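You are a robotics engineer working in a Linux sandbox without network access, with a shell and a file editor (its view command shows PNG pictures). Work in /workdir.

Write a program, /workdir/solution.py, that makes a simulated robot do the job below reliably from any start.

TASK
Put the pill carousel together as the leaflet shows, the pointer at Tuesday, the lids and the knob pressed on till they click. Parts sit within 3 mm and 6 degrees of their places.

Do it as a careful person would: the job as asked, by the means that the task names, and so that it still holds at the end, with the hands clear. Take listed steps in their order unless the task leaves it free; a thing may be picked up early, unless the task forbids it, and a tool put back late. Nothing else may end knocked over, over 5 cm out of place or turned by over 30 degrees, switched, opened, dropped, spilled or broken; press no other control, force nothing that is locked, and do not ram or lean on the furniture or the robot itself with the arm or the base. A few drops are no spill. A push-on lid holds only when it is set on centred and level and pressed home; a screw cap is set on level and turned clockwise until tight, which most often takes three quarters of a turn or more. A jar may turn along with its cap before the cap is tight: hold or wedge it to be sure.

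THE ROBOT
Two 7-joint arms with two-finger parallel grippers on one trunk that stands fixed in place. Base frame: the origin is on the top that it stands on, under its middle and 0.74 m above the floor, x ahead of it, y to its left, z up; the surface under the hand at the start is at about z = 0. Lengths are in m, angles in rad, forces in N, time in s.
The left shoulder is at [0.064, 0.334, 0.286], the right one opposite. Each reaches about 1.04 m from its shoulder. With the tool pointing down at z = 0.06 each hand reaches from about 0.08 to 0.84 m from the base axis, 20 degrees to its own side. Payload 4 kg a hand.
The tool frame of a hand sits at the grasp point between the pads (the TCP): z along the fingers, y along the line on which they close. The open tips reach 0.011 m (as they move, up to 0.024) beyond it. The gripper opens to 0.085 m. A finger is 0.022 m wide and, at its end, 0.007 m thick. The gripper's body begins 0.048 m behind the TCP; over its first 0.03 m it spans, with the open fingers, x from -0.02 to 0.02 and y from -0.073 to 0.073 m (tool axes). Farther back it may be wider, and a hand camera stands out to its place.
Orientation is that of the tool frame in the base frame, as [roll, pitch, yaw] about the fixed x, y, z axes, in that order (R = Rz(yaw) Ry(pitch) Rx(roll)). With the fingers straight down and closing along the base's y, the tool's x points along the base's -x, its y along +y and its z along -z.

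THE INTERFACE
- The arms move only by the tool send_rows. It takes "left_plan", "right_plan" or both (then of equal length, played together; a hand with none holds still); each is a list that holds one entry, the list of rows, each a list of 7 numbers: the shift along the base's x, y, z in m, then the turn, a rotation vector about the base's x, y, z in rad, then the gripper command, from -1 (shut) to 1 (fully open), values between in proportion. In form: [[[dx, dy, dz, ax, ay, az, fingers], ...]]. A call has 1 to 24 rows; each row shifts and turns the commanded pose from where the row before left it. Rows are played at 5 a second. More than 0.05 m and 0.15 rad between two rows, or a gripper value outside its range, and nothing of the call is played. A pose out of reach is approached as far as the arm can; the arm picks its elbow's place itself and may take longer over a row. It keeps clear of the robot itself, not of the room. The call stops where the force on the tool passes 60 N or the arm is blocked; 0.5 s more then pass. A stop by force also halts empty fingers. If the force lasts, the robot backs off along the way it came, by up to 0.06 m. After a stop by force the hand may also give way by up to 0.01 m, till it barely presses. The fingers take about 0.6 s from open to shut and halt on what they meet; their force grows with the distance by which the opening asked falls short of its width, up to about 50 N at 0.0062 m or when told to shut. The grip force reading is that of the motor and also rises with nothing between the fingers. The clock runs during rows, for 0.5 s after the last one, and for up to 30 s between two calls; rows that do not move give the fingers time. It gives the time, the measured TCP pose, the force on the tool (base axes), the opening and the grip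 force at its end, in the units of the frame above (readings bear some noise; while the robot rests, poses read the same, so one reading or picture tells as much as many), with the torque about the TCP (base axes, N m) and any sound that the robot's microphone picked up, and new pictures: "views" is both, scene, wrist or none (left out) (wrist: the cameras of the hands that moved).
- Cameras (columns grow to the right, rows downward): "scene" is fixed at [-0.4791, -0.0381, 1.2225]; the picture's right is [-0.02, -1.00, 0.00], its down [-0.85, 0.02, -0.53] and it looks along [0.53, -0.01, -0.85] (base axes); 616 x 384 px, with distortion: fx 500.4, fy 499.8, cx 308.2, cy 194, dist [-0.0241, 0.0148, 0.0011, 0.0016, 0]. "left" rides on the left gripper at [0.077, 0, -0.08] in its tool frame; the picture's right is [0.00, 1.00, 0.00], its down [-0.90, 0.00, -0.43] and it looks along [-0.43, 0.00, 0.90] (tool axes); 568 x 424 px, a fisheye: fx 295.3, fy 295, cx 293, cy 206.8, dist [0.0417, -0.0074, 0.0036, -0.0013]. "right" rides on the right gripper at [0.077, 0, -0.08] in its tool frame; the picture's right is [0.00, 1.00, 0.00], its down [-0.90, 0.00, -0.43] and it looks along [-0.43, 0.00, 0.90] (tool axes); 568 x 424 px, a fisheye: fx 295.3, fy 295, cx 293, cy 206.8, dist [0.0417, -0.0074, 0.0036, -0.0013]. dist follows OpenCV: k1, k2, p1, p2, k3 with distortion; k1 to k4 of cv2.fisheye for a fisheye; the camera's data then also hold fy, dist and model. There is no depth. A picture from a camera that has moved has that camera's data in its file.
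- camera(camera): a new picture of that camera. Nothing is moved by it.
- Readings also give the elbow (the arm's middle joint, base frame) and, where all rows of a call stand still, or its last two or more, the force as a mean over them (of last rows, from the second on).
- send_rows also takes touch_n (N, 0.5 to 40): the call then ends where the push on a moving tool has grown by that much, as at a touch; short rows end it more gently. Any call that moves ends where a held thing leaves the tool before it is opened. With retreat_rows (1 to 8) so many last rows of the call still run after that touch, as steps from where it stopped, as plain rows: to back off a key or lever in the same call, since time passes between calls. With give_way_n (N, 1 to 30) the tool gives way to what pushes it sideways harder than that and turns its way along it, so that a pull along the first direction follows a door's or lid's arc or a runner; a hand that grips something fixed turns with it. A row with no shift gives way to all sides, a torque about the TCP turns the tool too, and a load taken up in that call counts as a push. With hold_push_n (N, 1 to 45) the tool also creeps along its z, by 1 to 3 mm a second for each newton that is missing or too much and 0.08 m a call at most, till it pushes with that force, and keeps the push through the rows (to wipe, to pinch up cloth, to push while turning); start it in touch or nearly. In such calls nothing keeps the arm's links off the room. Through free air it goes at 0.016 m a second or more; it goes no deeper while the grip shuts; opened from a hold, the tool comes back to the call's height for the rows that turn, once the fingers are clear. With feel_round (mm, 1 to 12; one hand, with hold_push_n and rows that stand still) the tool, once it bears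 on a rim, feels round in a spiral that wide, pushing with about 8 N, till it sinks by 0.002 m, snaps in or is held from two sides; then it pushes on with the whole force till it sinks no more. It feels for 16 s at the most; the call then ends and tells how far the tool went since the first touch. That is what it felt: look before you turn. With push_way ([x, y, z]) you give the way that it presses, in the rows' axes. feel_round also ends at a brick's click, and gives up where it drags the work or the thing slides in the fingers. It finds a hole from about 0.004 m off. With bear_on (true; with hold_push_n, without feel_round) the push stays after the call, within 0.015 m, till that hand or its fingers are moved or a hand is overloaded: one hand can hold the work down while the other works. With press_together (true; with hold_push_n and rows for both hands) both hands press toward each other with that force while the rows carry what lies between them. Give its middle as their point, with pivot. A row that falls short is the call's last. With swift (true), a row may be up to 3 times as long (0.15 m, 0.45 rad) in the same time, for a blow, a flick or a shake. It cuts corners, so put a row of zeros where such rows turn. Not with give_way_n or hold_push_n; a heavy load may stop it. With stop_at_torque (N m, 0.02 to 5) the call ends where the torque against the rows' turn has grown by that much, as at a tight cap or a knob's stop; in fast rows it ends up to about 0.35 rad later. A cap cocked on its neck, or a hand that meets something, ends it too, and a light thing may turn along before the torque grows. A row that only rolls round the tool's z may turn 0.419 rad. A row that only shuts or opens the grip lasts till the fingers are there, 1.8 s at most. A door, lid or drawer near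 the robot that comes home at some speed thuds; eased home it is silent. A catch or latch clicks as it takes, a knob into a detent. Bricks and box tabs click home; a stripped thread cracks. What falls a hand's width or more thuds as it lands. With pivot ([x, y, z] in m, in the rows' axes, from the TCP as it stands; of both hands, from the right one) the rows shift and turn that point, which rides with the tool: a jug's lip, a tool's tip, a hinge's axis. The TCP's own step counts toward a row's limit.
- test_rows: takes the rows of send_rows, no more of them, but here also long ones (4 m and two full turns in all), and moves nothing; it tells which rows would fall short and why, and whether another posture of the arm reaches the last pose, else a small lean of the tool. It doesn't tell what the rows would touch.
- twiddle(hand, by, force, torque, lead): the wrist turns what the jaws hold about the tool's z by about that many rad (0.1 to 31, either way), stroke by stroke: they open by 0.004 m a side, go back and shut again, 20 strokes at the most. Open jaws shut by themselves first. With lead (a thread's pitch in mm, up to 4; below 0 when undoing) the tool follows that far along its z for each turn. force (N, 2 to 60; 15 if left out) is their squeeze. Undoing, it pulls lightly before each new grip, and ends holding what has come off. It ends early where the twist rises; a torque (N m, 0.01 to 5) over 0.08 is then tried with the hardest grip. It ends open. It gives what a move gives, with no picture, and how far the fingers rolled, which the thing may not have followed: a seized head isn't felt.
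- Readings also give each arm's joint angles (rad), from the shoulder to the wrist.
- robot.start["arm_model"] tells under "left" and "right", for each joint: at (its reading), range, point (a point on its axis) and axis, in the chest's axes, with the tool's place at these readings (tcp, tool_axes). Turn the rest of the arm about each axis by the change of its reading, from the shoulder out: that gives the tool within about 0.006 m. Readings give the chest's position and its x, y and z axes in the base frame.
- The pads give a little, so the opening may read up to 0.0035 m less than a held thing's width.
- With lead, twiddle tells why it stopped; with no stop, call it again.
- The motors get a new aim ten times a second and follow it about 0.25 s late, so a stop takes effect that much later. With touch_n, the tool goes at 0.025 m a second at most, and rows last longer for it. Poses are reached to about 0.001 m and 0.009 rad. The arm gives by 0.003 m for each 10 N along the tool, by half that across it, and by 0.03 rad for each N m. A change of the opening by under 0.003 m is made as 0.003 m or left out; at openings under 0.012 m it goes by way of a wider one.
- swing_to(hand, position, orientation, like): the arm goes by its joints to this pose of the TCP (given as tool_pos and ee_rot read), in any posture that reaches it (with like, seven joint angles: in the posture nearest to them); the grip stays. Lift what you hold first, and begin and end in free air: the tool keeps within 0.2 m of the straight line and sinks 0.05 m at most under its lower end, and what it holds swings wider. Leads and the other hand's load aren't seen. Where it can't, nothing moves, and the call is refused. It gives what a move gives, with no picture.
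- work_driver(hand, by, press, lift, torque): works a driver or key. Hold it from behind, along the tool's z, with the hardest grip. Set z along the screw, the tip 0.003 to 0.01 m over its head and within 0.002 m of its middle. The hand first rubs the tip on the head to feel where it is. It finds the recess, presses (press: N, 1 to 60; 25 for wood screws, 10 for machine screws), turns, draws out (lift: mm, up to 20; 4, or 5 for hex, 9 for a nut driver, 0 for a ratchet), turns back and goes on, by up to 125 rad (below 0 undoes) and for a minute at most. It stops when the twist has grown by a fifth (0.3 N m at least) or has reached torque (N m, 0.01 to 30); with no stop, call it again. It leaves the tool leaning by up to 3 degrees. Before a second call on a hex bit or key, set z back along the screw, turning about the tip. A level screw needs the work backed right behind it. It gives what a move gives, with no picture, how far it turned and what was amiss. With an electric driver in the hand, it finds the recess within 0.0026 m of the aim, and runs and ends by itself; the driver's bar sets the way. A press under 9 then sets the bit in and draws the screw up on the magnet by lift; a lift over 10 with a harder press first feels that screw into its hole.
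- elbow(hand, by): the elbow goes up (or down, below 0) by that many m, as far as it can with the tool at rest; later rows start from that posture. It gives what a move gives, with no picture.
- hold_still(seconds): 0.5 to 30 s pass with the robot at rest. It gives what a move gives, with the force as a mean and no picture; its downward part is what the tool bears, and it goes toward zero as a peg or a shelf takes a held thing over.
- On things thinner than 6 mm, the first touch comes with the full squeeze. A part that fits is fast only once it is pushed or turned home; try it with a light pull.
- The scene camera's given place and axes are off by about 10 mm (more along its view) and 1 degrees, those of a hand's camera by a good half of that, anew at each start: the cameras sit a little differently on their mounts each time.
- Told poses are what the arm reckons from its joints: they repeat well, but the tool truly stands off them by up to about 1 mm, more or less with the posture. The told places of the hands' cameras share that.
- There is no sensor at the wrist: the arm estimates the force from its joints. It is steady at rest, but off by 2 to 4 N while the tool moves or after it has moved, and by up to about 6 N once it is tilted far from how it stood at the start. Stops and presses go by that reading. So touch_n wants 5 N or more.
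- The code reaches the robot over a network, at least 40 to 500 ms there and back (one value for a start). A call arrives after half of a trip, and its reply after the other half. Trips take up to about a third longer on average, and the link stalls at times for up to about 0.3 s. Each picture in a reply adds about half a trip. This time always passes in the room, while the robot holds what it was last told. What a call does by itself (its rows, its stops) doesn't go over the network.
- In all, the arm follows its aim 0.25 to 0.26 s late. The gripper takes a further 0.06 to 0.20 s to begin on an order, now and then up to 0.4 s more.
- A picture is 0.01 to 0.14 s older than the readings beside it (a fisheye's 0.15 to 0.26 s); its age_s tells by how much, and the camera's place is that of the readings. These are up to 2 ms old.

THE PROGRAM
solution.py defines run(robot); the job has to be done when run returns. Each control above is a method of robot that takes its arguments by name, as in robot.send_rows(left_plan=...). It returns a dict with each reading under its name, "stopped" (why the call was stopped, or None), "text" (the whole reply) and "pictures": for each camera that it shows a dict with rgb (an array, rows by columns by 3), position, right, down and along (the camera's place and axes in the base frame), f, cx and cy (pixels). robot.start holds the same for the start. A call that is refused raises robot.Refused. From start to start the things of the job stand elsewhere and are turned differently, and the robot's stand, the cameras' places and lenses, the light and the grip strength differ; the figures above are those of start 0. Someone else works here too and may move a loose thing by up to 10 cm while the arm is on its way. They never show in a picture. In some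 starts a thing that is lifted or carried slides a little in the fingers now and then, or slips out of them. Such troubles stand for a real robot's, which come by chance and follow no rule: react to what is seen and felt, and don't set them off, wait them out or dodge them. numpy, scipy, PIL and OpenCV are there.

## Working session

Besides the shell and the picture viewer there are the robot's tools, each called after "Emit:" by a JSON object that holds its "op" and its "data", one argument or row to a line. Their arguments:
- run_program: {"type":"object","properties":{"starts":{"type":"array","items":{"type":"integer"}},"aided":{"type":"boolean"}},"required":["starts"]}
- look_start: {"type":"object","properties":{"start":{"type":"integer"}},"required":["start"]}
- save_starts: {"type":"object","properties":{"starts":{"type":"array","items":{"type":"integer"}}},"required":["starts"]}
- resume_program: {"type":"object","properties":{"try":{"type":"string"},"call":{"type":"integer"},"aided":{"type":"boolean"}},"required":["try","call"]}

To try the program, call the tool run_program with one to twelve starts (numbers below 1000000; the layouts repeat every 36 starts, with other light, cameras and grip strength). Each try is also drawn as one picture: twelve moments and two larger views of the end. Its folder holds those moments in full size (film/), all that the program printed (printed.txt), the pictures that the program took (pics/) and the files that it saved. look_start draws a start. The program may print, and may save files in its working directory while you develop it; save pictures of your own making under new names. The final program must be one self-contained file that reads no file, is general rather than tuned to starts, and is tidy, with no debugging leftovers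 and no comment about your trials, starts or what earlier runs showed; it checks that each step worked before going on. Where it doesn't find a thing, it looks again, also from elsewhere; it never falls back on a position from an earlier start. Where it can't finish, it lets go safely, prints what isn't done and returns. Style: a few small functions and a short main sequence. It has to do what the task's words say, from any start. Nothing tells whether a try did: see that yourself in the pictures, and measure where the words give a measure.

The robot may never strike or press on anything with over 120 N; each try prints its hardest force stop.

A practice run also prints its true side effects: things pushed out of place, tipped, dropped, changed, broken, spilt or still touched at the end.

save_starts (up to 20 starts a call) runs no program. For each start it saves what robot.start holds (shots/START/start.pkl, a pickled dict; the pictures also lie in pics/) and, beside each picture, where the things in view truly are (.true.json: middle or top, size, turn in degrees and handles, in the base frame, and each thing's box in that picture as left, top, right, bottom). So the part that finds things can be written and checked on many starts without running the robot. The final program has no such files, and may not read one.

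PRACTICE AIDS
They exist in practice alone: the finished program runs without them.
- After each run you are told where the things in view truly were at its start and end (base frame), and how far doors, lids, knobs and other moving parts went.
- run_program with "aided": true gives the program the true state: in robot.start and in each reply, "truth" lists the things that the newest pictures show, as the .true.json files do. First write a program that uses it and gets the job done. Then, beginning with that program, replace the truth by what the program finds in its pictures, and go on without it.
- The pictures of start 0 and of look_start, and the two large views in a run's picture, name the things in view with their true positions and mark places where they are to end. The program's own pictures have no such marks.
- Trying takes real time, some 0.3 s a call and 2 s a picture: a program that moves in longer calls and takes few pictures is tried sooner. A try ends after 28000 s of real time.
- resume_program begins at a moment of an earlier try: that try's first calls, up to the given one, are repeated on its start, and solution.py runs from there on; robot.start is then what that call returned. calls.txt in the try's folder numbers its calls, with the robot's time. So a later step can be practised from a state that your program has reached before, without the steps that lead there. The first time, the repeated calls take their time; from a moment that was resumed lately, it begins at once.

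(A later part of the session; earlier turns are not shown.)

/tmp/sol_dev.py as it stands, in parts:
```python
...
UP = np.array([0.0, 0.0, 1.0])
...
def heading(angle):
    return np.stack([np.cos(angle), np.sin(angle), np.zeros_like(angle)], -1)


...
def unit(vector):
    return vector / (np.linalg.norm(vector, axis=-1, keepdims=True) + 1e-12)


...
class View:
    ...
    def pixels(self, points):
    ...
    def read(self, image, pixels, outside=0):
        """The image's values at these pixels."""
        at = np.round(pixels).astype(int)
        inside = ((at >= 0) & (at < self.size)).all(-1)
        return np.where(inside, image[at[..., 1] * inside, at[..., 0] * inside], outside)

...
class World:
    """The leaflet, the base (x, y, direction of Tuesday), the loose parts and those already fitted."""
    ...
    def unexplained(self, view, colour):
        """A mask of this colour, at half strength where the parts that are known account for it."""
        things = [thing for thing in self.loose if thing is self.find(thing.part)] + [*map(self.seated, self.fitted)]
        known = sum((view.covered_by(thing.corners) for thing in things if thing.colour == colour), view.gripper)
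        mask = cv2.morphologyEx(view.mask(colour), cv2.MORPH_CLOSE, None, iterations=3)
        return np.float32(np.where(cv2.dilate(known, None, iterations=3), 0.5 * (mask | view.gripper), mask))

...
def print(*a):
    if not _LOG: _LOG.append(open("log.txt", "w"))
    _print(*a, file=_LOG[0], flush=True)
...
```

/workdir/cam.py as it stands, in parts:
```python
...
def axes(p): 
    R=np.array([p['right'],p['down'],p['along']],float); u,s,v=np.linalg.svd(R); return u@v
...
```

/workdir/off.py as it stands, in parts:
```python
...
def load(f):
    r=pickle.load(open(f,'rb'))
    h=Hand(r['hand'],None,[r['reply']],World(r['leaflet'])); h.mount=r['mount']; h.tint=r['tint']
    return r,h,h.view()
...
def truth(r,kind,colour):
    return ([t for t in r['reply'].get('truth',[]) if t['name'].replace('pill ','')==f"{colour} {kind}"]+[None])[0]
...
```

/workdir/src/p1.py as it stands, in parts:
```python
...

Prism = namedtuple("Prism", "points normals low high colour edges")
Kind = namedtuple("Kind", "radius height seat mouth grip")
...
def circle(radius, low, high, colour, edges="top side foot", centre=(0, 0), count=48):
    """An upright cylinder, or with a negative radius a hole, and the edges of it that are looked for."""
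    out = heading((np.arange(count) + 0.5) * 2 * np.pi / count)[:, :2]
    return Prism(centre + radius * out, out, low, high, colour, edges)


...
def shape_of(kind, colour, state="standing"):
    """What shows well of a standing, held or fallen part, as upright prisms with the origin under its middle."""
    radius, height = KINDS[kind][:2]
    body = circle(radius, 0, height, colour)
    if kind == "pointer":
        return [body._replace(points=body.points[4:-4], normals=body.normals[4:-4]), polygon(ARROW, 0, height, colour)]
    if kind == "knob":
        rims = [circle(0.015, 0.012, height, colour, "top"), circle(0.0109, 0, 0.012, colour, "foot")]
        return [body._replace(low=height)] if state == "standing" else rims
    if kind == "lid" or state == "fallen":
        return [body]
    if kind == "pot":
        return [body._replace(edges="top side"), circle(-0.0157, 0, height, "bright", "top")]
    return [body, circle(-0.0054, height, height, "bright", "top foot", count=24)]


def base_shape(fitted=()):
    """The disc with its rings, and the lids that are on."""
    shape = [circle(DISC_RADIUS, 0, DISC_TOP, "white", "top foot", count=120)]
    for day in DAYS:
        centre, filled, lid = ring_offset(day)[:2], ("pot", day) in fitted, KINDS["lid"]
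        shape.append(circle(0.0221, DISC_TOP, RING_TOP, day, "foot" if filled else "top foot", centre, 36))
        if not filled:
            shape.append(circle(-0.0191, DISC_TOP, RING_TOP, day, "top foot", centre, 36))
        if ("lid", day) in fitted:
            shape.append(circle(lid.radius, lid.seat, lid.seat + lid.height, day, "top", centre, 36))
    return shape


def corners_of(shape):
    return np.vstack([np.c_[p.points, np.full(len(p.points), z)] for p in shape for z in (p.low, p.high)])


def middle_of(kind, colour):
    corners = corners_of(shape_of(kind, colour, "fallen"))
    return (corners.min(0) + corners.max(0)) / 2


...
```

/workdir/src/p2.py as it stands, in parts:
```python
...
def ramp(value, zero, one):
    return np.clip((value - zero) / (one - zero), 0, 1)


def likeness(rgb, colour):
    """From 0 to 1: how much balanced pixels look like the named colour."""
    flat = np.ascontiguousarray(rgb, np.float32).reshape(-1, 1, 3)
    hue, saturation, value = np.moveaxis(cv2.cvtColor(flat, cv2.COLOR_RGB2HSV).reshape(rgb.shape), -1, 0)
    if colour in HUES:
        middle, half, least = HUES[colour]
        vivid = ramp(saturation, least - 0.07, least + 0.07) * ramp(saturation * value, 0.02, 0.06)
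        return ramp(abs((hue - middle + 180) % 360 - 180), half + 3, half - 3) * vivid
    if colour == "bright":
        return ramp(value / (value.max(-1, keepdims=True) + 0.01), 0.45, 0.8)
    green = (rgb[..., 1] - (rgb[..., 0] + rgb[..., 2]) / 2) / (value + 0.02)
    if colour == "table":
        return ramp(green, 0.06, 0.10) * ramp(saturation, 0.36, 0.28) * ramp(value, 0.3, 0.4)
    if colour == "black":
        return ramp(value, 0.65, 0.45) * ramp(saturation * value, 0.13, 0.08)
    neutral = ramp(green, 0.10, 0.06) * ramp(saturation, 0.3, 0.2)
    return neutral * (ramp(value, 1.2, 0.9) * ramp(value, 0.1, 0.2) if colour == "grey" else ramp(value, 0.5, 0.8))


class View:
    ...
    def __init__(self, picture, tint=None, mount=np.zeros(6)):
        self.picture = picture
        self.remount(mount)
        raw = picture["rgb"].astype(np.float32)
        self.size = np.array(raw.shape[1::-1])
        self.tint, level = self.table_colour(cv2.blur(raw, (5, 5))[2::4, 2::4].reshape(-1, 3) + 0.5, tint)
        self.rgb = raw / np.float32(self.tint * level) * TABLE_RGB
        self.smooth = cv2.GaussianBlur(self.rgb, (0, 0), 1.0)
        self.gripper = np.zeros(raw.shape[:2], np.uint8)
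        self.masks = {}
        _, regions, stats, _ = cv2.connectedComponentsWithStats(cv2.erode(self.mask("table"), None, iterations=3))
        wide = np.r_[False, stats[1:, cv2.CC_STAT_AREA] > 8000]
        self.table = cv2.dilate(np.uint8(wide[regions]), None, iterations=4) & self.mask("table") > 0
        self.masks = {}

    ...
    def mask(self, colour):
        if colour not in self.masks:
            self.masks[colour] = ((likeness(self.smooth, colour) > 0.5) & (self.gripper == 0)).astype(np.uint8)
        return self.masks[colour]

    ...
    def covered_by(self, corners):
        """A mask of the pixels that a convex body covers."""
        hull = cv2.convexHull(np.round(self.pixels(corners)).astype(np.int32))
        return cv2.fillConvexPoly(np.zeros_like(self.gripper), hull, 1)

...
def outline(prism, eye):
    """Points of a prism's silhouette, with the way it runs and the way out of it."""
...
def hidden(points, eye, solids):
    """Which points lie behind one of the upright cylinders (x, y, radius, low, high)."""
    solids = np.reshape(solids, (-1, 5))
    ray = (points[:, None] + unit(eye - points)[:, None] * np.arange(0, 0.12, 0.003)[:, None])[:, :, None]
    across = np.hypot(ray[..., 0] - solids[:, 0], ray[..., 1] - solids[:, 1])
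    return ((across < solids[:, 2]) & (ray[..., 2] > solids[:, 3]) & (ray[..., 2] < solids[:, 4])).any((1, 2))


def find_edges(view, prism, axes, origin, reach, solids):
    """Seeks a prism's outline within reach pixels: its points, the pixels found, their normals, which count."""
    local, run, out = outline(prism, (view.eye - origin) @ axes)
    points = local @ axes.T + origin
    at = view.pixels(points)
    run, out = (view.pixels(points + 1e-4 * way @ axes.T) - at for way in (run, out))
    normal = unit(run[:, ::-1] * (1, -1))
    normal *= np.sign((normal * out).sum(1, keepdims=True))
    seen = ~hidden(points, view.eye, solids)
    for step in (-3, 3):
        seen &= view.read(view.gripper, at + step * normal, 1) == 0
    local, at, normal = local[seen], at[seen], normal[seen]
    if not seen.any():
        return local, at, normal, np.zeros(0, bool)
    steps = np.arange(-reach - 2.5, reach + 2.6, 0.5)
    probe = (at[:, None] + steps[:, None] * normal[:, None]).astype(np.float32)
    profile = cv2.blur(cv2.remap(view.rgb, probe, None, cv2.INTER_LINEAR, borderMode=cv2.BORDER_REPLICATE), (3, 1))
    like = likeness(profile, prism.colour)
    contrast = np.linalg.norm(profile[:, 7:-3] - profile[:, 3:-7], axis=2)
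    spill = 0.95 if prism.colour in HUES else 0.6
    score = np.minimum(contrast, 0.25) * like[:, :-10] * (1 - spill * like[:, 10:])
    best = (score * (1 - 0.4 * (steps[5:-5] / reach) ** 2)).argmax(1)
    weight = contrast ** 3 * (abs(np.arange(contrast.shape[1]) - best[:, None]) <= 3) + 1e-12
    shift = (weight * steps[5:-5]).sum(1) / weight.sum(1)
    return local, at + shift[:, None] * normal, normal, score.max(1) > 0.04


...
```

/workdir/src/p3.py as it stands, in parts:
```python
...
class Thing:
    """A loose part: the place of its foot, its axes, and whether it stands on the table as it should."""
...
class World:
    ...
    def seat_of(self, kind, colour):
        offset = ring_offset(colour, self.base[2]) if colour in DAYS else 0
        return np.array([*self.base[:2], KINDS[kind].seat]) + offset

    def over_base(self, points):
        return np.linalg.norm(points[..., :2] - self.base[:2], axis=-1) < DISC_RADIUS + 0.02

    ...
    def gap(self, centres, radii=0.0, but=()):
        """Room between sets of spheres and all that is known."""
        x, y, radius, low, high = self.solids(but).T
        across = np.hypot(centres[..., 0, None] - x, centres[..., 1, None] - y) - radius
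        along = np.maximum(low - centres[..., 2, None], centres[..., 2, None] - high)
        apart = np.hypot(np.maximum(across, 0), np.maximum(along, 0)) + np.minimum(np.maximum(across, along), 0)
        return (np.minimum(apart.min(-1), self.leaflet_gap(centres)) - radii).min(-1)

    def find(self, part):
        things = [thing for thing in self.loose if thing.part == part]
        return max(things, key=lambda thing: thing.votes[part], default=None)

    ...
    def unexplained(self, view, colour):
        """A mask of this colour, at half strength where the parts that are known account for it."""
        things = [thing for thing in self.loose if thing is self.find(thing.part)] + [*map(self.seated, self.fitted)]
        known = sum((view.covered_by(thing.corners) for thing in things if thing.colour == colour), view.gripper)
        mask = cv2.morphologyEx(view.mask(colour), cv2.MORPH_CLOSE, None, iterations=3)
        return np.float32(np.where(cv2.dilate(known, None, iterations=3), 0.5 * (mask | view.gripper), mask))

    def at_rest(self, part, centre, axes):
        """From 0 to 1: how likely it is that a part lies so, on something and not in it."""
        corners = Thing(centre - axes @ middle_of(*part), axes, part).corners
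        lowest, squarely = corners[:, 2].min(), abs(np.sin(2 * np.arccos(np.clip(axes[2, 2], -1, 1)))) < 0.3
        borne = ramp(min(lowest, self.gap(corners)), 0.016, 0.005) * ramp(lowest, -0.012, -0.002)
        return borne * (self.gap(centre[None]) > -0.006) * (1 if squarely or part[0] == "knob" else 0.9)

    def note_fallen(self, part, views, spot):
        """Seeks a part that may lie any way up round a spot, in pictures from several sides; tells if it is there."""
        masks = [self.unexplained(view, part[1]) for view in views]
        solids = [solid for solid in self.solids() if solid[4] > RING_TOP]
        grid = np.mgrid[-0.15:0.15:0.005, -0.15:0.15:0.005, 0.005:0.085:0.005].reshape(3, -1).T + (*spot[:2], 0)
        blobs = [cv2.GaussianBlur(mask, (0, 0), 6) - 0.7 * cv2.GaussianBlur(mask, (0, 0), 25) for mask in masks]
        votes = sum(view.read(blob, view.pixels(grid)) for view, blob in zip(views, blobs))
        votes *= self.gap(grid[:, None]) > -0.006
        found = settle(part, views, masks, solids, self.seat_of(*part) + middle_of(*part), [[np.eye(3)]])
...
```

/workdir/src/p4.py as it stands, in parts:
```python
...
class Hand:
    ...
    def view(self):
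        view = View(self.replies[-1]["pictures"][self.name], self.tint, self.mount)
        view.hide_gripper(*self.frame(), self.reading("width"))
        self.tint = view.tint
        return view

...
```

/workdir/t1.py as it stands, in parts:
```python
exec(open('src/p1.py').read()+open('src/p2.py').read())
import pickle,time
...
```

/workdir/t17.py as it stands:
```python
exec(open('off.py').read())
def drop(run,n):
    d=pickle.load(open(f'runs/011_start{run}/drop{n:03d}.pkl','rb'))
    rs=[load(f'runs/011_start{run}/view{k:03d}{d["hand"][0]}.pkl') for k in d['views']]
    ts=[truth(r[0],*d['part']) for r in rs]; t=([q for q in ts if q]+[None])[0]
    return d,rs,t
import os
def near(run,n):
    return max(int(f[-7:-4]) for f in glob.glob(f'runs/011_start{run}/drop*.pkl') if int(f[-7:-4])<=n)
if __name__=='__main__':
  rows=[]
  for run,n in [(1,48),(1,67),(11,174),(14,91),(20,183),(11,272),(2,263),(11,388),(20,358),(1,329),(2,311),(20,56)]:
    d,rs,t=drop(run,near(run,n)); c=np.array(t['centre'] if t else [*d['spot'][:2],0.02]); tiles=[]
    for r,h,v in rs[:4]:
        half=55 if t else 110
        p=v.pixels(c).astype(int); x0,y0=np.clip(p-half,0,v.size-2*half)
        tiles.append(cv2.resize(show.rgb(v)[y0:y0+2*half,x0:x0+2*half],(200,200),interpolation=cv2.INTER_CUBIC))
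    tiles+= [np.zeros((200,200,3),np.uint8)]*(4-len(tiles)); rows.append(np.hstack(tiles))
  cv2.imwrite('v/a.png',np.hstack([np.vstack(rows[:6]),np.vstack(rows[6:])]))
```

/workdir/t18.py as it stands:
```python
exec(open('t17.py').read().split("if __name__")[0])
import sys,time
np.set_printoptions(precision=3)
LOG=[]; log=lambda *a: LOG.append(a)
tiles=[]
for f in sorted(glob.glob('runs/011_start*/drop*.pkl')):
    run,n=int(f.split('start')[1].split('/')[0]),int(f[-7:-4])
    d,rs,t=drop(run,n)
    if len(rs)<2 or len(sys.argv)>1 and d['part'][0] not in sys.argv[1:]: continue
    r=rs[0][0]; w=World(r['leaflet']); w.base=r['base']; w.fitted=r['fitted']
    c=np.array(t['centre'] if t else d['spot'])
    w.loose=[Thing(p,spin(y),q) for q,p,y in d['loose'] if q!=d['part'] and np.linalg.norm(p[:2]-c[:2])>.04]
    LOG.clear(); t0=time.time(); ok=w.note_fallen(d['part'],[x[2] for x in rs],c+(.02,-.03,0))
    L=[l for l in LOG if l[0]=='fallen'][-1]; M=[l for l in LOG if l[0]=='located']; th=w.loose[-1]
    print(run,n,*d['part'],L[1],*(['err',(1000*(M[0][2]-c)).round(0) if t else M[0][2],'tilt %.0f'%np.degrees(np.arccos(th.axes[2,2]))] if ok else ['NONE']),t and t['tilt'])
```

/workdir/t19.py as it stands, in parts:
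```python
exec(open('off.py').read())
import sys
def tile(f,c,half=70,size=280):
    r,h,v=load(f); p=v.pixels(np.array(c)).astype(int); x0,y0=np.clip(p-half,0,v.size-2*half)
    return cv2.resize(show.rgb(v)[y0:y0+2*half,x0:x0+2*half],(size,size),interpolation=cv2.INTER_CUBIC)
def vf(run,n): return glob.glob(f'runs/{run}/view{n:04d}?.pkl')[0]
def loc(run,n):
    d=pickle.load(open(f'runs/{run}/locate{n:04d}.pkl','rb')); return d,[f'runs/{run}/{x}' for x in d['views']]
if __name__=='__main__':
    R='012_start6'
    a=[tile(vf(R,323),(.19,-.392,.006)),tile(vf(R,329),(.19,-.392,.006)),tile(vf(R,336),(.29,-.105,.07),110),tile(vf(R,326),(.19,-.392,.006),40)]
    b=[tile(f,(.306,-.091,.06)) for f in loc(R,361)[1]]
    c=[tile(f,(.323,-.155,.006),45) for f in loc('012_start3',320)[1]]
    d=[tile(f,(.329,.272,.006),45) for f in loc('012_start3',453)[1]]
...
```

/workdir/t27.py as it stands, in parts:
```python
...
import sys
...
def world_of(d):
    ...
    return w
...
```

```bash
cd /workdir; python3 t27.py '013_start6/locate09*' '013_start[89]/locate*' 2>&1 | cut -c1-170 | tail -32; python3 t18.py column knob pointer 2>&1 | cut -c1-150
cat > t33.py <<'E'
exec(open('t27.py').read().split("if __name__=='__main__':\n  for")[0])
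rows=[]
def dark(v):
    val=v.smooth.max(2); around=cv2.morphologyEx(val,cv2.MORPH_CLOSE,np.ones((45,45),np.uint8))
    return val/around
def row(run,n,place):
    d,fs=loc(run,n); w=world_of(d); ims=[]
    for f in fs:
        r,h,v=load(f); c=v.pixels(np.array(place)).astype(int); x0,y0=np.clip(c-70,0,v.size-140); s=np.s_[y0:y0+140,x0:x0+140]
        ims+=[show.rgb(v)[s],cv2.cvtColor(np.uint8(np.clip(dark(v)[s],0,1)*255),cv2.COLOR_GRAY2BGR)]
    return cv2.resize(np.hstack(ims),None,fx=1.3,fy=1.3)
rows=[row('013_start8',140,(.185,-.022,.04)),row('013_start6',86,(.234,.18,0.02)),row('013_start0',114,(.219,-.002,0.02)),row('013_start0',126,(.219,-.002,0.02))]
cv2.imwrite('v/a.png',np.vstack(rows))
E
python3 t33.py
```

```text
Traceback (most recent call last):
  File "/workdir/t27.py", line 13, in <module>
    L=[l for l in LOG if l[0]=='fallen'][-1]; M=[l for l in LOG if l[0]=='located']; th=w.loose[-1]
                                                                                        ~~~~~~~^^^^
IndexError: list index out of range
1 48 column grey [(0.76, 92), (0.75, 88), (0.74, 87), (0.73, 87)] err [-0.  1.  1.] tilt 88 90
1 329 knob white [(0.79, 8), (0.58, 104), (0.46, 67), (0.46, 75)] err [0.383 0.258 0.012] tilt 0 None
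11 51 column grey [(0.8, 91), (0.79, 89), (0.79, 91), (0.79, 89)] err [-2.  2.  1.] tilt 89 90
11 388 knob white [(0.5, 54), (0.41, 29), (0.36, 122), (0.36, 119)] err [0.349 0.124 0.022] tilt 54 None
2 311 knob white [(0.51, 91), (0.5, 97), (0.43, 145), (0.4, 94)] err [0.371 0.076 0.022] tilt 91 None
20 56 column grey [(0.7, 97), (0.64, 80), (0.59, 98), (0.57, 99)] err [1. 1. 1.] tilt 83 90
20 358 knob white [(0.77, 120), (0.76, 81), (0.75, 100), (0.69, 12)] err [0.308 0.147 0.036] tilt 120 None
```

View /workdir/v/a.png

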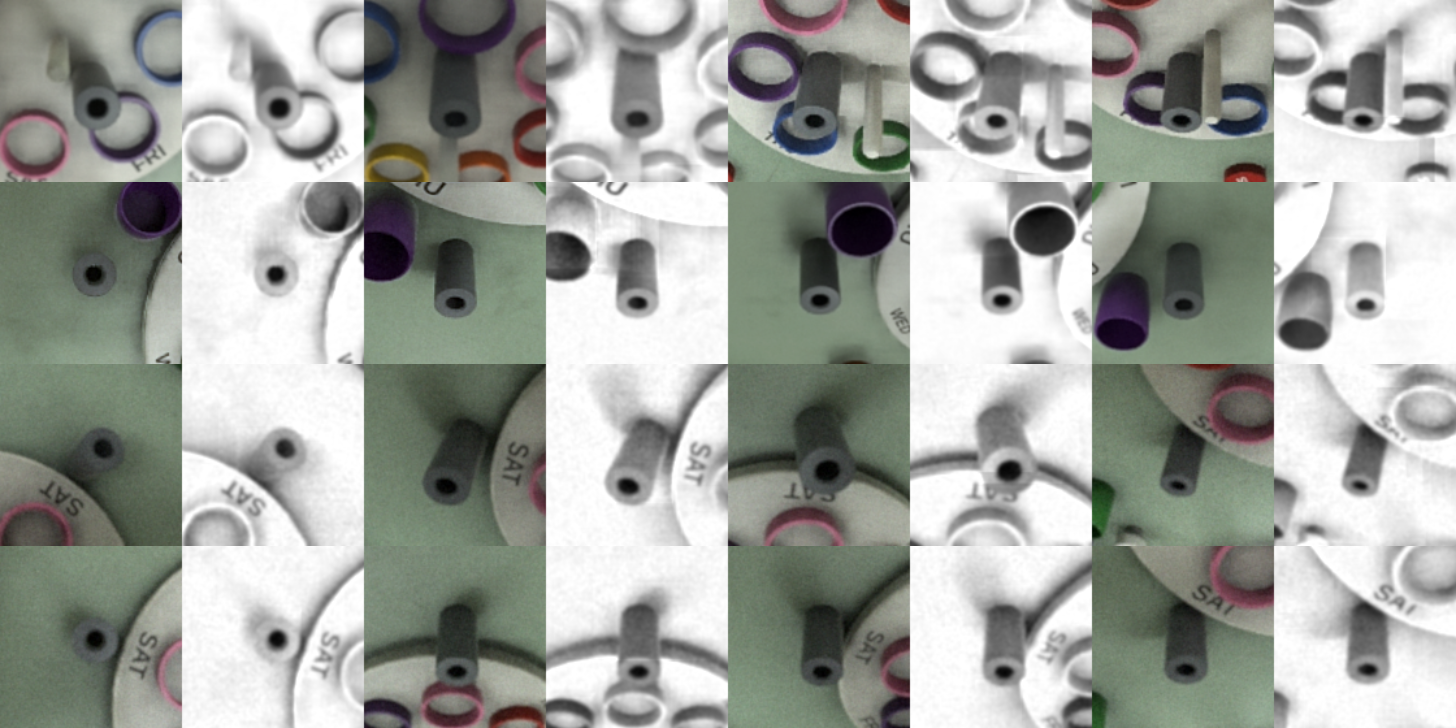

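```bash
cd /workdir; cat > t34.py <<'E'
exec(open('off.py').read())
ring=heading(np.arange(24)*np.pi/12)
def feats(v,pts):
    c=v.read(v.smooth[...,0],v.pixels(pts)),v.read(v.smooth[...,1],v.pixels(pts)),v.read(v.smooth[...,2],v.pixels(pts)); r,g,b=c; val=np.max(c,0)
    lev=v.read(cv2.morphologyEx(v.smooth.max(2),cv2.MORPH_CLOSE,np.ones((45,45),np.uint8)),v.pixels(pts))
    return np.median((b-(r+g)/2)/(val+.02)),np.median(val/(lev+1e-3)),np.median(1-np.min(c,0)/(val+1e-3))
for run in sorted(glob.glob('runs/0*_start*')):
    if run[5:8] not in ('009','010','012','013'): continue
    A=[];B=[];C=[];S=[]
    for f in sorted(glob.glob(run+'/view*.pkl'))[:40]:
        r,h,v=load(f)
        if not h.mount.any() or r['load']: continue
        t=truth(r,'column','grey')
        if t and t['tilt']<2 and np.linalg.norm(t['centre']-v.eye)<.42:
            top=np.array([*t['centre'][:2],t['foot_top_z'][1]]); p=v.pixels(top)
            if (p>20).all() and (p<v.size-20).all() and not v.read(v.gripper,p): 
                A.append(feats(v,top+.0088*ring)); d=unit((v.eye-top)*(1,1,0))
                if unit(v.eye-top)[2]<.93: S.append(feats(v,top+.012*d-np.linspace(.01,.04,8)[:,None]*UP))
        c=np.array([*r['base'][:2],.016]); p=v.pixels(c)
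        if (p>60).all() and (p<v.size-60).all() and not r['fitted']: B.append(feats(v,c+.03*ring)); C.append(feats(v,c*(1,1,0)+.14*ring))
    q=lambda X,k:np.percentile(np.array(X)[:,k],[0,100]).round(2) if X else None
    print(run[5:],'top cool',q(A,0),'ratio',q(A,1),'| side cool',q(S,0),'ratio',q(S,1),'sat',q(S,2),'| disc',q(B,0),q(B,1),'| table',q(C,0))
E
python3 t34.py
```

```text
009_start5 top cool [0.01 0.03] ratio [0.49 0.69] | side cool [-0.06 -0.01] ratio [0.26 0.48] sat [0.03 0.13] | disc [-0.14 -0.04] [0.51 1.  ] | table [-0.09 -0.03]
009_start7 top cool [0.02 0.03] ratio [0.67 0.68] | side cool [-0.05 -0.05] ratio [0.41 0.41] sat [0.12 0.12] | disc [-0.07 -0.05] [0.9  0.98] | table [-0.09 -0.06]
010_start0 top cool [-0.04  0.03] ratio [0.5  0.76] | side cool [-0.13 -0.04] ratio [0.26 0.6 ] sat [0.1  0.19] | disc [-0.14 -0.04] [0.38 0.99] | table [-0.09 -0.08]
010_start1 top cool [0.02 0.03] ratio [0.71 0.75] | side cool [-0.06 -0.06] ratio [0.35 0.42] sat [0.12 0.12] | disc [-0.12 -0.05] [0.56 0.96] | table [-0.09 -0.08]
010_start11 top cool [0.02 0.04] ratio [0.59 0.77] | side cool [-0.06 -0.04] ratio [0.37 0.46] sat [0.07 0.12] | disc [-0.1  -0.06] [0.33 0.95] | table [-0.09 -0.06]
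010_start14 top cool [0.02 0.03] ratio [0.6  0.71] | side cool [-0.08 -0.03] ratio [0.33 0.5 ] sat [0.11 0.13] | disc [-0.11 -0.05] [0.46 0.95] | table [-0.09 -0.08]
010_start2 top cool [0.01 0.03] ratio [0.54 0.68] | side cool [-0.06 -0.05] ratio [0.28 0.47] sat [0.13 0.15] | disc [-0.1  -0.05] [0.49 0.95] | table [-0.09 -0.08]
010_start3 top cool [0.01 0.02] ratio [0.56 0.66] | side cool [-0.06 -0.04] ratio [0.29 0.45] sat [0.11 0.12] | disc [-0.05 -0.04] [0.88 0.98] | table [-0.09 -0.08]
012_start0 top cool [0.03 0.03] ratio [0.75 0.75] | side cool None ratio None sat None | disc [-0.05 -0.05] [0.97 0.97] | table [-0.08 -0.08]
012_start3 top cool [-0.01  0.03] ratio [0.45 0.87] | side cool [-0.08  0.  ] ratio [0.3  0.54] sat [0.05 0.13] | disc [-0.06 -0.04] [0.38 1.  ] | table [-0.09 -0.08]
012_start4 top cool [-0.    0.03] ratio [0.48 0.81] | side cool [-0.07 -0.03] ratio [0.29 0.4 ] sat [0.05 0.12] | disc [-0.08 -0.04] [0.92 0.99] | table [-0.09 -0.07]
012_start6 top cool [-0.05  0.03] ratio [0.42 0.7 ] | side cool [-0.09 -0.04] ratio [0.32 0.52] sat [0.05 0.14] | disc [-0.12 -0.02] [0.76 0.99] | table [-0.09 -0.08]
013_start0 top cool [-0.    0.03] ratio [0.44 0.82] | side cool [-0.09 -0.02] ratio [0.33 0.52] sat [0.06 0.13] | disc [-0.09 -0.04] [0.9 1. ] | table [-0.1  -0.07]
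013_start6 top cool [-0.04  0.03] ratio [0.43 0.87] | side cool [-0.08 -0.01] ratio [0.28 0.59] sat [0.03 0.13] | disc [-0.05 -0.03] [0.95 0.99] | table [-0.09  0.  ]
013_start8 top cool [0.   0.05] ratio [0.52 0.76] | side cool [-0.09  0.03] ratio [0.34 0.47] sat [0.04 0.15] | disc [-0.1  -0.04] [0.53 1.  ] | table [-0.09 -0.07]
013_start9 top cool [-0.03  0.03] ratio [0.48 0.7 ] | side cool [-0.09 -0.01] ratio [0.25 0.63] sat [0.05 0.13] | disc [-0.09 -0.04] [0.53 1.  ] | table [-0.09 -0.08]
```

```bash
cd /workdir; sed -i 's/th=w.loose\[-1\]/th=ok and w.loose[-1]/' t27.py; ls runs/013_start*/locate* | wc -l; python3 - <<'E'
import pickle,glob
for f in sorted(glob.glob('runs/01[23]_start*/locate*')):
    d=pickle.load(open(f,'rb'))
    if d['part'][0] in('knob',): print(f,d['spot'].round(3))
E
cat > t35.py <<'E'
exec(open('t27.py').read().split("if __name__=='__main__':\n  for")[0])
exec(open('t17.py').read().split("if __name__")[0].split("\n",1)[1])
LOG=[]; log=lambda *a: LOG.append(a)
def tiles(vs,c):
    out=[]
    for v in vs[:4]:
        p=v.pixels(np.array(c)).astype(int); x0,y0=np.clip(p-40,0,v.size-80); out.append(cv2.resize(show.rgb(v)[y0:y0+80,x0:x0+80],(200,200),interpolation=cv2.INTER_CUBIC))
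    return np.hstack(out+[np.zeros((200,200,3),np.uint8)]*(4-len(out)))
R=[tiles([x[2] for x in drop(a,b)[1]],c) for a,b,c in [(1,329,(.383,.258,.012)),(11,388,(.349,.124,.022)),(2,311,(.371,.076,.022)),(20,358,(.308,.147,.036))]]
R+=[tiles([load(f)[2] for f in loc('013_start6',986)[1]],(.277,.424,.013))]*2
cv2.imwrite('v/a.png',np.hstack([np.vstack(R[:3]),np.vstack(R[3:])]))
E
python3 t35.py
```

```text
39
runs/013_start6/locate0966.pkl [0.015 0.292 0.01 ]
runs/013_start6/locate0986.pkl [0.274 0.426 0.01 ]
runs/013_start6/locate1024.pkl [0.261 0.274 0.01 ]
runs/013_start6/locate1043.pkl [0.246 0.133 0.009]
runs/013_start6/locate1071.pkl [0.008 0.294 0.01 ]
```

View /workdir/v/a.png

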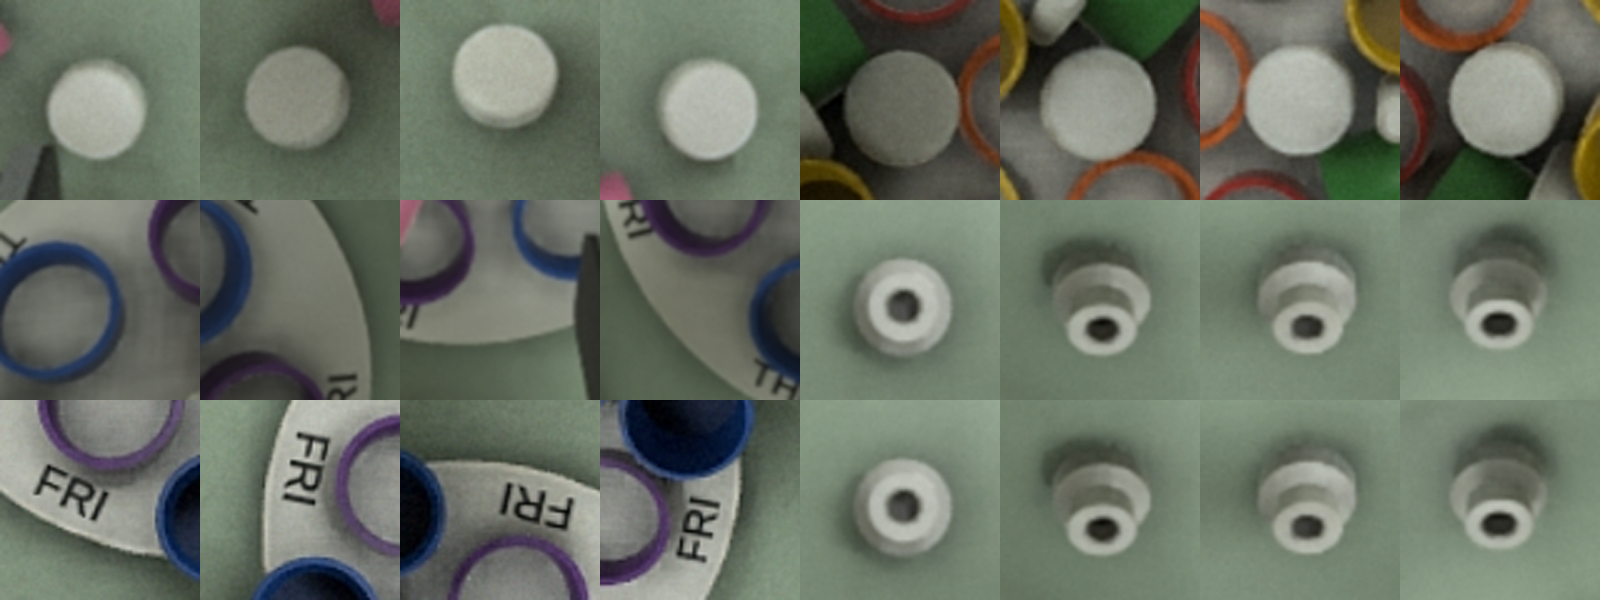

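```bash
cd /workdir; python3 t27.py '01[23]*/locate*' > /tmp/before.txt 2>&1; cut -c1-140 /tmp/before.txt; grep -h "\] top" runs/01[0-3]*/log.txt | awk '{print $NF}' | sort -n | sed -n '1p;2p;3p;$p'; grep -h "\] width" runs/01[0-3]*/log.txt | awk '{printf "%.3f\n", $4}' | sort -n | uniq -c | tr '\n' ';'
```

```text
/workdir/t27.py:14: RuntimeWarning: invalid value encountered in arccos
  print(f[5:-4].replace('_start','/').replace('locate',''),*d['part'],L[1][:3],*(['err',(1000*(M[0][2]-t['centre'])).round(0) if t else M[0]
012/3/0078 column grey [(0.71, 0), (0.71, 180), (0.7, 0)] err [-1.  0.  1.] tilt 0 z 0.000 0 []
012/3/0320 lid orange [(0.89, 178), (0.89, 3), (0.89, 177)] err [-0.  0. -1.] tilt 0 z 0.000 0 [1.0, 1.0, 1.0, 0.9]
012/3/0355 lid orange [(0.96, 90), (0.96, 90), (0.96, 90)] err [-1.  0.  1.] tilt 90 z 0.022 90 [0.0, 0.0]
012/3/0387 lid orange [(0.98, 179), (0.98, 1), (0.98, 178)] err [-1. -0.  0.] tilt 0 z 0.000 0 [1.0, 0.8, 0.7, 1.0]
012/3/0421 lid orange [(0.96, 91), (0.96, 91), (0.95, 90)] err [-1.  1.  1.] tilt 91 z 0.022 90 [0.6, 0.0]
012/3/0453 lid orange [(0.94, 7), (0.94, 5), (0.94, 175)] err [-1.  0.  1.] tilt 180 z 0.013 180 [0.0, 0.0, 0.0, 0.0]
012/3/0484 lid orange [(0.95, 92), (0.95, 89), (0.94, 90)] err [-1. -0.  2.] tilt 92 z 0.023 90 [0.0, 0.4]
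012/3/0516 lid orange [(0.97, 178), (0.97, 2), (0.97, 177)] err [-0.  1.  0.] tilt 0 z 0.000 0 [1.0, 1.0, 0.7, 1.0]
012/3/0548 lid orange [(0.96, 90), (0.95, 91), (0.95, 89)] err [-1.  1.  1.] tilt 90 z 0.022 90 [0.5, 0.0]
012/3/0580 lid orange [(0.89, 6), (0.88, 2), (0.88, 174)] err [-1.  1.  1.] tilt 180 z 0.013 180 [0.0, 0.0, 0.0, 0.0]
012/3/0609 lid orange [(0.88, 5), (0.88, 175), (0.87, 176)] err [-1.  0.  0.] tilt 180 z 0.012 180 [0.0, 0.0, 0.0, 0.0]
012/3/0639 lid orange [(0.94, 89), (0.93, 91), (0.92, 89)] err [-1.  1.  2.] tilt 91 z 0.023 90 [0.5, 0.0]
012/3/0675 lid orange [(0.94, 178), (0.94, 2), (0.92, 8)] err [-0.  0.  1.] tilt 180 z 0.013 180 [0.0, 0.0, 0.0, 0.0]
012/6/0361 lid pink [(0.39, 17), (0.39, 163), (0.38, 19)] NONE None []
012/6/0454 lid pink [(0.43, 13), (0.43, 13), (0.43, 13)] err [ 0.31 -0.09  0.06] tilt 13 z 0.054 None [1.0, 1.0, 1.0, 1.0]
012/6/0479 lid pink [(0.51, 17), (0.51, 163), (0.5, 164)] err [ 0.311 -0.09   0.059] tilt 17 z 0.053 None [1.0, 1.0, 1.0, 1.0]
012/6/0512 lid pink [(0.47, 15), (0.47, 165), (0.47, 16)] err [ 0.31  -0.09   0.059] tilt 15 z 0.053 None [1.0, 1.0, 1.0, 1.0]
012/6/0558 lid pink [(0.75, 176), (0.71, 176), (0.68, 5)] err [0.286 0.16  0.005] tilt 180 z 0.011 None [0.0, 0.0, 0.0, 0.0]
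013/0/0114 column grey [(0.49, 1), (0.49, 179), (0.43, 7)] err [0. 0. 0.] tilt 0 z 0.000 0 []
013/0/0126 column grey [(0.27, 132), (0.25, 47), (0.24, 36)] NONE 0 []
013/0/0138 column grey [(0.49, 179), (0.48, 178), (0.48, 2)] err [-0. -0.  0.] tilt 0 z 0.000 0 []
013/6/0086 column grey [(0.53, 1), (0.52, 1), (0.52, 179)] err [-0. -1. -0.] tilt 0 z 0.000 0 []
013/6/0137 pot green [(0.68, 91), (0.68, 88), (0.67, 90)] err [ 1. -1. -1.] tilt 89 z 0.016 90 [0.3]
013/6/0170 pot green [(0.86, 93), (0.85, 92), (0.85, 92)] err [-0. -0.  1.] tilt 93 z 0.020 90 [0.5, 1.0, 1.0]
013/6/0203 pot green [(0.72, 178), (0.71, 2), (0.69, 2)] err [-0. -0. -1.] tilt 0 z 0.000 0 [1.0, 1.0, 1.0, 1.0]
013/6/0249 pot yellow [(0.96, 92), (0.96, 88), (0.95, 91)] err [ 1.  1. -0.] tilt 92 z 0.018 90 [0.8, 0.7]
013/6/0282 pot yellow [(0.7, 177), (0.69, 3), (0.68, 177)] err [ 1. -1. -2.] tilt 0 z 0.000 0 [1.0, 1.0, 1.0, 1.0]
013/6/0338 pot orange [(0.73, 90), (0.69, 90), (0.68, 90)] err [-1.  0.  1.] tilt 90 z 0.018 90 [0.2]
013/6/0354 pot orange [(0.82, 89), (0.8, 90), (0.8, 90)] err [ 1.  0. -0.] tilt 89 z 0.017 90 [1.0, 0.1]
013/6/0383 pot orange [(0.97, 90), (0.96, 89), (0.96, 90)] err [ 1.  0. -0.] tilt 90 z 0.017 90 [0.4, 1.0]
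013/6/0420 pot orange [(0.71, 4), (0.71, 176), (0.3, 26)] err [-1.  0. -1.] tilt 0 z 0.000 0 [1.0, 1.0, 1.0, 1.0]
013/6/0439 pot orange [(0.85, 3), (0.85, 177), (0.85, 3)] err [ 1.  1. -1.] tilt nan z 0.000 0 [1.0, 1.0, 1.0, 1.0]
013/6/0593 lid yellow [(0.82, 27), (0.82, 153), (0.81, 26)] err [-0. -1.  1.] tilt 153 z 0.020 155 [0.0, 0.0, 0.2, 0.0]
013/6/0622 lid yellow [(0.98, 90), (0.98, 90), (0.98, 91)] err [ 1. -0.  0.] tilt 90 z 0.021 90 [1.0, 0.0]
013/6/0655 lid yellow [(0.97, 179), (0.97, 1), (0.97, 179)] err [ 1.  0. -2.] tilt 0 z 0.000 0 [1.0, 1.0, 1.0, 1.0]
013/6/0735 lid red [(0.9, 178), (0.9, 2), (0.9, 2)] err [-1. -0. -0.] tilt 0 z 0.000 0 [1.0, 1.0, 1.0, 1.0]
013/6/0816 lid purple [(0.87, 1), (0.87, 179), (0.86, 180)] err [-1. -1. -1.] tilt 0 z 0.000 0 [1.0, 1.0, 1.0, 1.0]
013/6/0899 pointer black [(0.67, 5), (0.27, 16), (0.22, 5)] err [ 0. -0. -0.] tilt 0 z 0.000 180 []
013/6/0966 knob white [(0.29, 144), (0.28, 91), (0.27, 65)] NONE None []
013/6/0986 knob white [(0.54, 49), (0.53, 52), (0.52, 84)] err [0.277 0.424 0.015] tilt 49 z 0.006 None []
013/6/1024 knob white [(0.6, 36), (0.58, 60), (0.58, 35)] err [0.245 0.126 0.019] tilt 36 z 0.009 None []
013/6/1043 knob white [(0.38, 70), (0.38, 85), (0.35, 58)] NONE None []
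013/6/1071 knob white [(0.46, 26), (0.39, 58), (0.22, 85)] err [0.06  0.284 0.034] tilt 26 z 0.022 None []
013/8/0114 column grey [(0.26, 115), (0.24, 69), (0.24, 174)] NONE 0 []
013/8/0140 column grey [(0.36, 7), (0.34, 75), (0.34, 82)] NONE 0 []
013/8/0159 column grey [(0.25, 99), (0.23, 166), (0.23, 14)] NONE 0 []
013/8/0178 column grey [(0.16, 103), (0.16, 77), (0.14, 136)] NONE 0 []
013/8/0194 column grey [(0.18, 91), (0.17, 90), (0.17, 67)] NONE 0 []
013/8/0220 column grey [(0.07, 44), (0.06, 52), (0.0, 108)] NONE 0 []
013/8/0247 column grey [(0.56, 178), (0.27, 158), (0.27, 22)] err [-163.  329.  -12.] tilt 0 z 0.000 0 []
013/9/0113 pot green [(0.55, 5), (0.55, 175), (0.53, 172)] err [-2. -0. -2.] tilt 0 z 0.016 0 [1.0, 1.0, 1.0, 1.0]
013/9/0159 pot orange [(0.89, 91), (0.88, 91), (0.88, 89)] err [-0. -0. -0.] tilt 89 z 0.017 90 [0.4]
013/9/0197 pot orange [(0.88, 1), (0.85, 0), (0.85, 180)] err [ 0. -0. -1.] tilt 0 z 0.000 0 [1.0, 1.0, 1.0, 1.0]
013/9/0264 pot pink [(0.8, 91), (0.79, 89), (0.79, 89)] err [-1.  0. -0.] tilt 89 z 0.017 90 [1.0, 0.0]
013/9/0297 pot pink [(0.65, 3), (0.65, 177), (0.62, 175)] err [-1. -1. -1.] tilt 0 z 0.000 0 [1.0, 1.0, 1.0, 1.0]
013/9/0409 lid yellow [(0.96, 1), (0.96, 179), (0.95, 1)] err [-1. -0. -1.] tilt 0 z 0.000 0 [1.0, 1.0, 1.0, 1.0]
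013/9/0571 lid blue [(0.5, 108), (0.46, 74), (0.45, 72)] err [-1. -1.  1.] tilt 108 z 0.041 107 [0.0]
0.9473
1.0473
1.1473
2.0473
      1 0.016;      2 0.022;      4 0.023;     11 0.024;      4 0.029;      5 0.030;      9 0.032;     50 0.035;     37 0.036;     17 0.041;     36 0.042;     26 0.043;
```

```bash
cd /workdir; cp -r src src_v2; python3 - <<'E'
def sub(f,old,new):
    s=open(f).read(); assert s.count(old)==1,(f,old,s.count(old)); open(f,'w').write(s.replace(old,new))
p1,p2,p3='src/p1.py','src/p2.py','src/p3.py'
sub(p1,'''Prism = namedtuple("Prism", "points normals low high colour edges")''','''Prism = namedtuple("Prism", "points normals low high colour edges behind", defaults=[()])  # behind: what may hide it''')
s=open(p1).read()
old=s[s.index('    if kind == "knob":\n        rims'):s.index('def base_shape')]
new='''    if kind == "knob" and state == "fallen":
        cores = [(0, 0, 0.0145, 0.013, 0.025), (0, 0, 0.01, 0.001, 0.013)]
        pieces = [circle(0.0154, z, z, "bright", "top foot") for z in (0.012, height)]
        pieces += [circle(r, 0, 0, "bright", "top foot", count=24) for r in (0.0109, -0.005)]
        return [piece._replace(behind=cores) for piece in pieces]
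    if kind == "knob":
        rims = [circle(0.015, 0.012, height, colour, "top"), circle(0.0109, 0, 0.012, colour, "foot")]
        return [body._replace(low=height)] if state == "standing" else rims
    if kind == "column":
        bores = [circle(-0.0054, z, z, "bright", "top foot", count=24)._replace(behind=[(0, 0, 0.011, 0.001, 0.045)])
                 for z in (0, height)]
        return [body._replace(colour="dim"), *bores] if state == "fallen" else [body, bores[1]]
    if kind == "lid" or state == "fallen":
        return [body]
    return [body._replace(edges="top side"), circle(-0.0157, 0, height, "bright", "top")]


'''
sub(p1,old,new)
sub(p2,'''def likeness(rgb, colour):
    """From 0 to 1: how much balanced pixels look like the named colour."""''','''def likeness(rgb, colour, around):
    """From 0 to 1: how much balanced pixels look like the named colour, where it is this bright around them."""''')
sub(p2,'''    green = (rgb[..., 1]''','''    if colour == "dim":
        cool = (rgb[..., 2] - (rgb[..., 0] + rgb[..., 1]) / 2) / (value + 0.02)
        return ramp(value / (around + 0.01) - 0.3 * ramp(cool, -0.035, 0), 0.75, 0.6) * ramp(saturation, 0.3, 0.22)
    green = (rgb[..., 1]''')
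sub(p2,'''        self.gripper = np.zeros(raw.shape[:2], np.uint8)''','''        self.around = cv2.morphologyEx(self.smooth.max(2), cv2.MORPH_CLOSE, np.ones((51, 51), np.uint8))
        self.gripper = np.zeros(raw.shape[:2], np.uint8)''')
sub(p2,'((likeness(self.smooth, colour) > 0.5) & (self.gripper == 0)).astype(np.uint8)','np.uint8((likeness(self.smooth, colour, self.around) > 0.5) & (self.gripper == 0))')
sub(p2,'like = likeness(profile, prism.colour)','like = likeness(profile, prism.colour, view.read(view.around, at)[:, None])')
sub(p2,'''    local, run, out = outline(prism, (view.eye - origin) @ axes)
''','''    eye = (view.eye - origin) @ axes
    local, run, out = outline(prism, eye)
''')
sub(p2,"seen = ~hidden(points, view.eye, solids)","seen = ~hidden(points, view.eye, solids) & ~hidden(local, eye, prism.behind)")
s=open(p3).read()
old=s[s.index('        things = [thing for thing in self.loose if thing is self.find(thing.part)]'):s.index('    def note_fallen')]
new='''        things = [thing for thing in self.loose if thing is self.find(thing.part)] + [*map(self.seated, self.fitted)]
        known = view.covered_by(corners_of(base_shape()[:1]) + (*self.base[:2], 0)) * np.uint8(colour == "white")
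        for thing in sorted(things, key=lambda thing: -np.linalg.norm(thing.corners.mean(0) - view.eye)):
            known[view.covered_by(thing.corners) > 0] = thing.colour == colour
        mask = cv2.morphologyEx(view.mask("dim" if colour == "grey" else colour), cv2.MORPH_CLOSE, None, iterations=3)
        return np.float32(np.where(cv2.dilate(known | view.gripper, None, iterations=3), 0.5 * (mask | view.gripper), mask))

    def at_rest(self, part, centre, axes):
        """From 0 to 1: how likely it is that a part lies so, on something and not in it."""
        corners = Thing(centre - axes @ middle_of(*part), axes, part).corners
        lowest, squarely = corners[:, 2].min(), abs(np.sin(2 * np.arccos(np.clip(axes[2, 2], -1, 1)))) < 0.3
        room = min(lowest, self.gap(corners)) if self.over_base(centre) else lowest
        at_seat = np.linalg.norm(centre - axes @ middle_of(*part) - self.seat_of(*part)) < 0.01
        clear = at_seat or self.gap(centre[None]) > 0.001
        return clear * ramp(room, 0.016, 0.005) * ramp(lowest, -0.012, -0.002) * (1 if squarely else 0.9)

'''
sub(p3,old,new)
E
python3 t27.py '01[23]*/locate*' > /tmp/after.txt 2>&1; diff /tmp/before.txt /tmp/after.txt | grep "^>" | cut -c1-140; python3 t18.py column knob pointer 2>&1 | cut -c1-150
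```

```text
> 012/3/0078 column grey [(0.92, 0), (0.92, 180), (0.91, 1)] err [-1.  0.  1.] tilt 0 z 0.000 0 []
> 013/0/0114 column grey [(0.78, 1), (0.77, 179), (0.77, 2)] err [ 0. -0. -0.] tilt 0 z 0.000 0 []
> 013/0/0126 column grey [(0.79, 1), (0.79, 179), (0.28, 1)] err [ 1. -0.  1.] tilt 0 z 0.000 0 []
> 013/0/0138 column grey [(0.74, 1), (0.74, 179), (0.14, 68)] err [ 0. -0.  1.] tilt 0 z 0.000 0 []
> 013/6/0086 column grey [(0.77, 2), (0.77, 178), (0.71, 1)] err [ 0. -0. -1.] tilt 0 z 0.000 0 []
> 013/6/0966 knob white [(0.0, 33), (0.0, 0), (0.0, 30)] NONE None []
> 013/6/0986 knob white [(0.53, 178), (0.38, 83), (0.35, 162)] err [0.275 0.424 0.012] tilt 180 z 0.025 None []
> 013/6/1024 knob white [(0.56, 178), (0.32, 67), (0.3, 68)] err [0.263 0.275 0.012] tilt 180 z 0.025 None []
> 013/6/1043 knob white [(0.54, 179), (0.38, 97), (0.37, 73)] err [0.263 0.277 0.012] tilt 180 z 0.025 None []
> 013/6/1071 knob white [(0.02, 95), (0.0, 0), (0.0, 0)] NONE None []
> 013/8/0114 column grey [(0.05, 32), (0.04, 148), (0.0, 1)] NONE 0 []
> 013/8/0140 column grey [(0.53, 4), (0.51, 177), (0.51, 3)] err [-1. -1. -4.] tilt 0 z 0.016 0 []
> 013/8/0159 column grey [(0.02, 143), (0.01, 36), (0.0, 0)] NONE 0 []
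> 013/8/0178 column grey [(0.19, 177), (0.16, 4), (0.01, 32)] NONE 0 []
> 013/8/0194 column grey [(0.03, 117), (0.03, 11), (0.03, 169)] NONE 0 []
> 013/8/0220 column grey [(0.0, 18), (0.0, 37), (0.0, 42)] NONE 0 []
> 013/8/0247 column grey [(0.0, 0), (0.0, 0), (0.0, 32)] NONE 0 []
1 48 column grey [(0.7, 89), (0.69, 90), (0.68, 90), (0.68, 91)] err [-0.  1.  1.] tilt 89 90
1 329 knob white [(0.86, 5), (0.67, 7), (0.61, 14), (0.6, 34)] err [0.383 0.256 0.018] tilt 0 None
11 51 column grey [(0.34, 42), (0.23, 40), (0.22, 40), (0.21, 85)] NONE 90
11 388 knob white [(0.22, 112), (0.21, 161), (0.2, 33), (0.2, 54)] NONE None
2 311 knob white [(0.35, 36), (0.17, 111), (0.1, 138), (0.07, 138)] NONE None
20 56 column grey [(0.78, 96), (0.78, 84), (0.78, 84), (0.77, 85)] err [1. 1. 3.] tilt 84 90
20 358 knob white [(0.06, 12), (0.0, 13), (0.0, 41), (0.0, 90)] NONE None
```

```bash
cd /workdir; cat > t36.py <<'E'
exec(open('t27.py').read().split("if __name__=='__main__':\n  for")[0])
exec(open('t17.py').read().split("if __name__")[0].split("\n",1)[1])
LOG=[]; log=lambda *a: LOG.append(a)
def row(w,part,vs,c,H=60):
    out=[]
    for v in (vs+vs)[:4]:
        p=v.pixels(np.array(c)).astype(int); x0,y0=np.clip(p-H,0,v.size-2*H); s=np.s_[y0:y0+2*H,x0:x0+2*H]
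        out+=[cv2.resize(im,(190,190),interpolation=cv2.INTER_CUBIC) for im in (show.rgb(v)[s],cv2.cvtColor(np.uint8(w.unexplained(v,part[1])[s]*255),cv2.COLOR_GRAY2BGR))]
    return np.hstack(out)
def old(run,n,c=None):
    d,rs,t=drop(run,n); r=rs[0][0]; w=World(r['leaflet']); w.base=r['base']; w.fitted=r['fitted']; print(t,w.base,w.fitted)
    return row(w,d['part'],[x[2] for x in rs],c or t['centre'])
def new(run,n,c):
    d,fs=loc(run,n); return row(world_of(d),d['part'],[load(f)[2] for f in fs],c)
if __name__=='__main__':
  cv2.imwrite('v/a.png',np.vstack([old(11,51),old(20,358,(.308,.147,.036)),new('013_start8',140,(.185,-.022,.04)),new('013_start8',114,(.185,-.022,.04))]))
E
python3 t36.py
```

```text
{'name': 'grey column', 'centre': [0.405, 0.191, 0.011], 'size': [0.024, 0.024, 0.046], 'yaw': 174.0, 'tilt': 90, 'foot_top_z': [-0.005, 0.027]} [0.2965 0.0525 3.1983] []
None [0.2864 0.1648 4.5471] []
```

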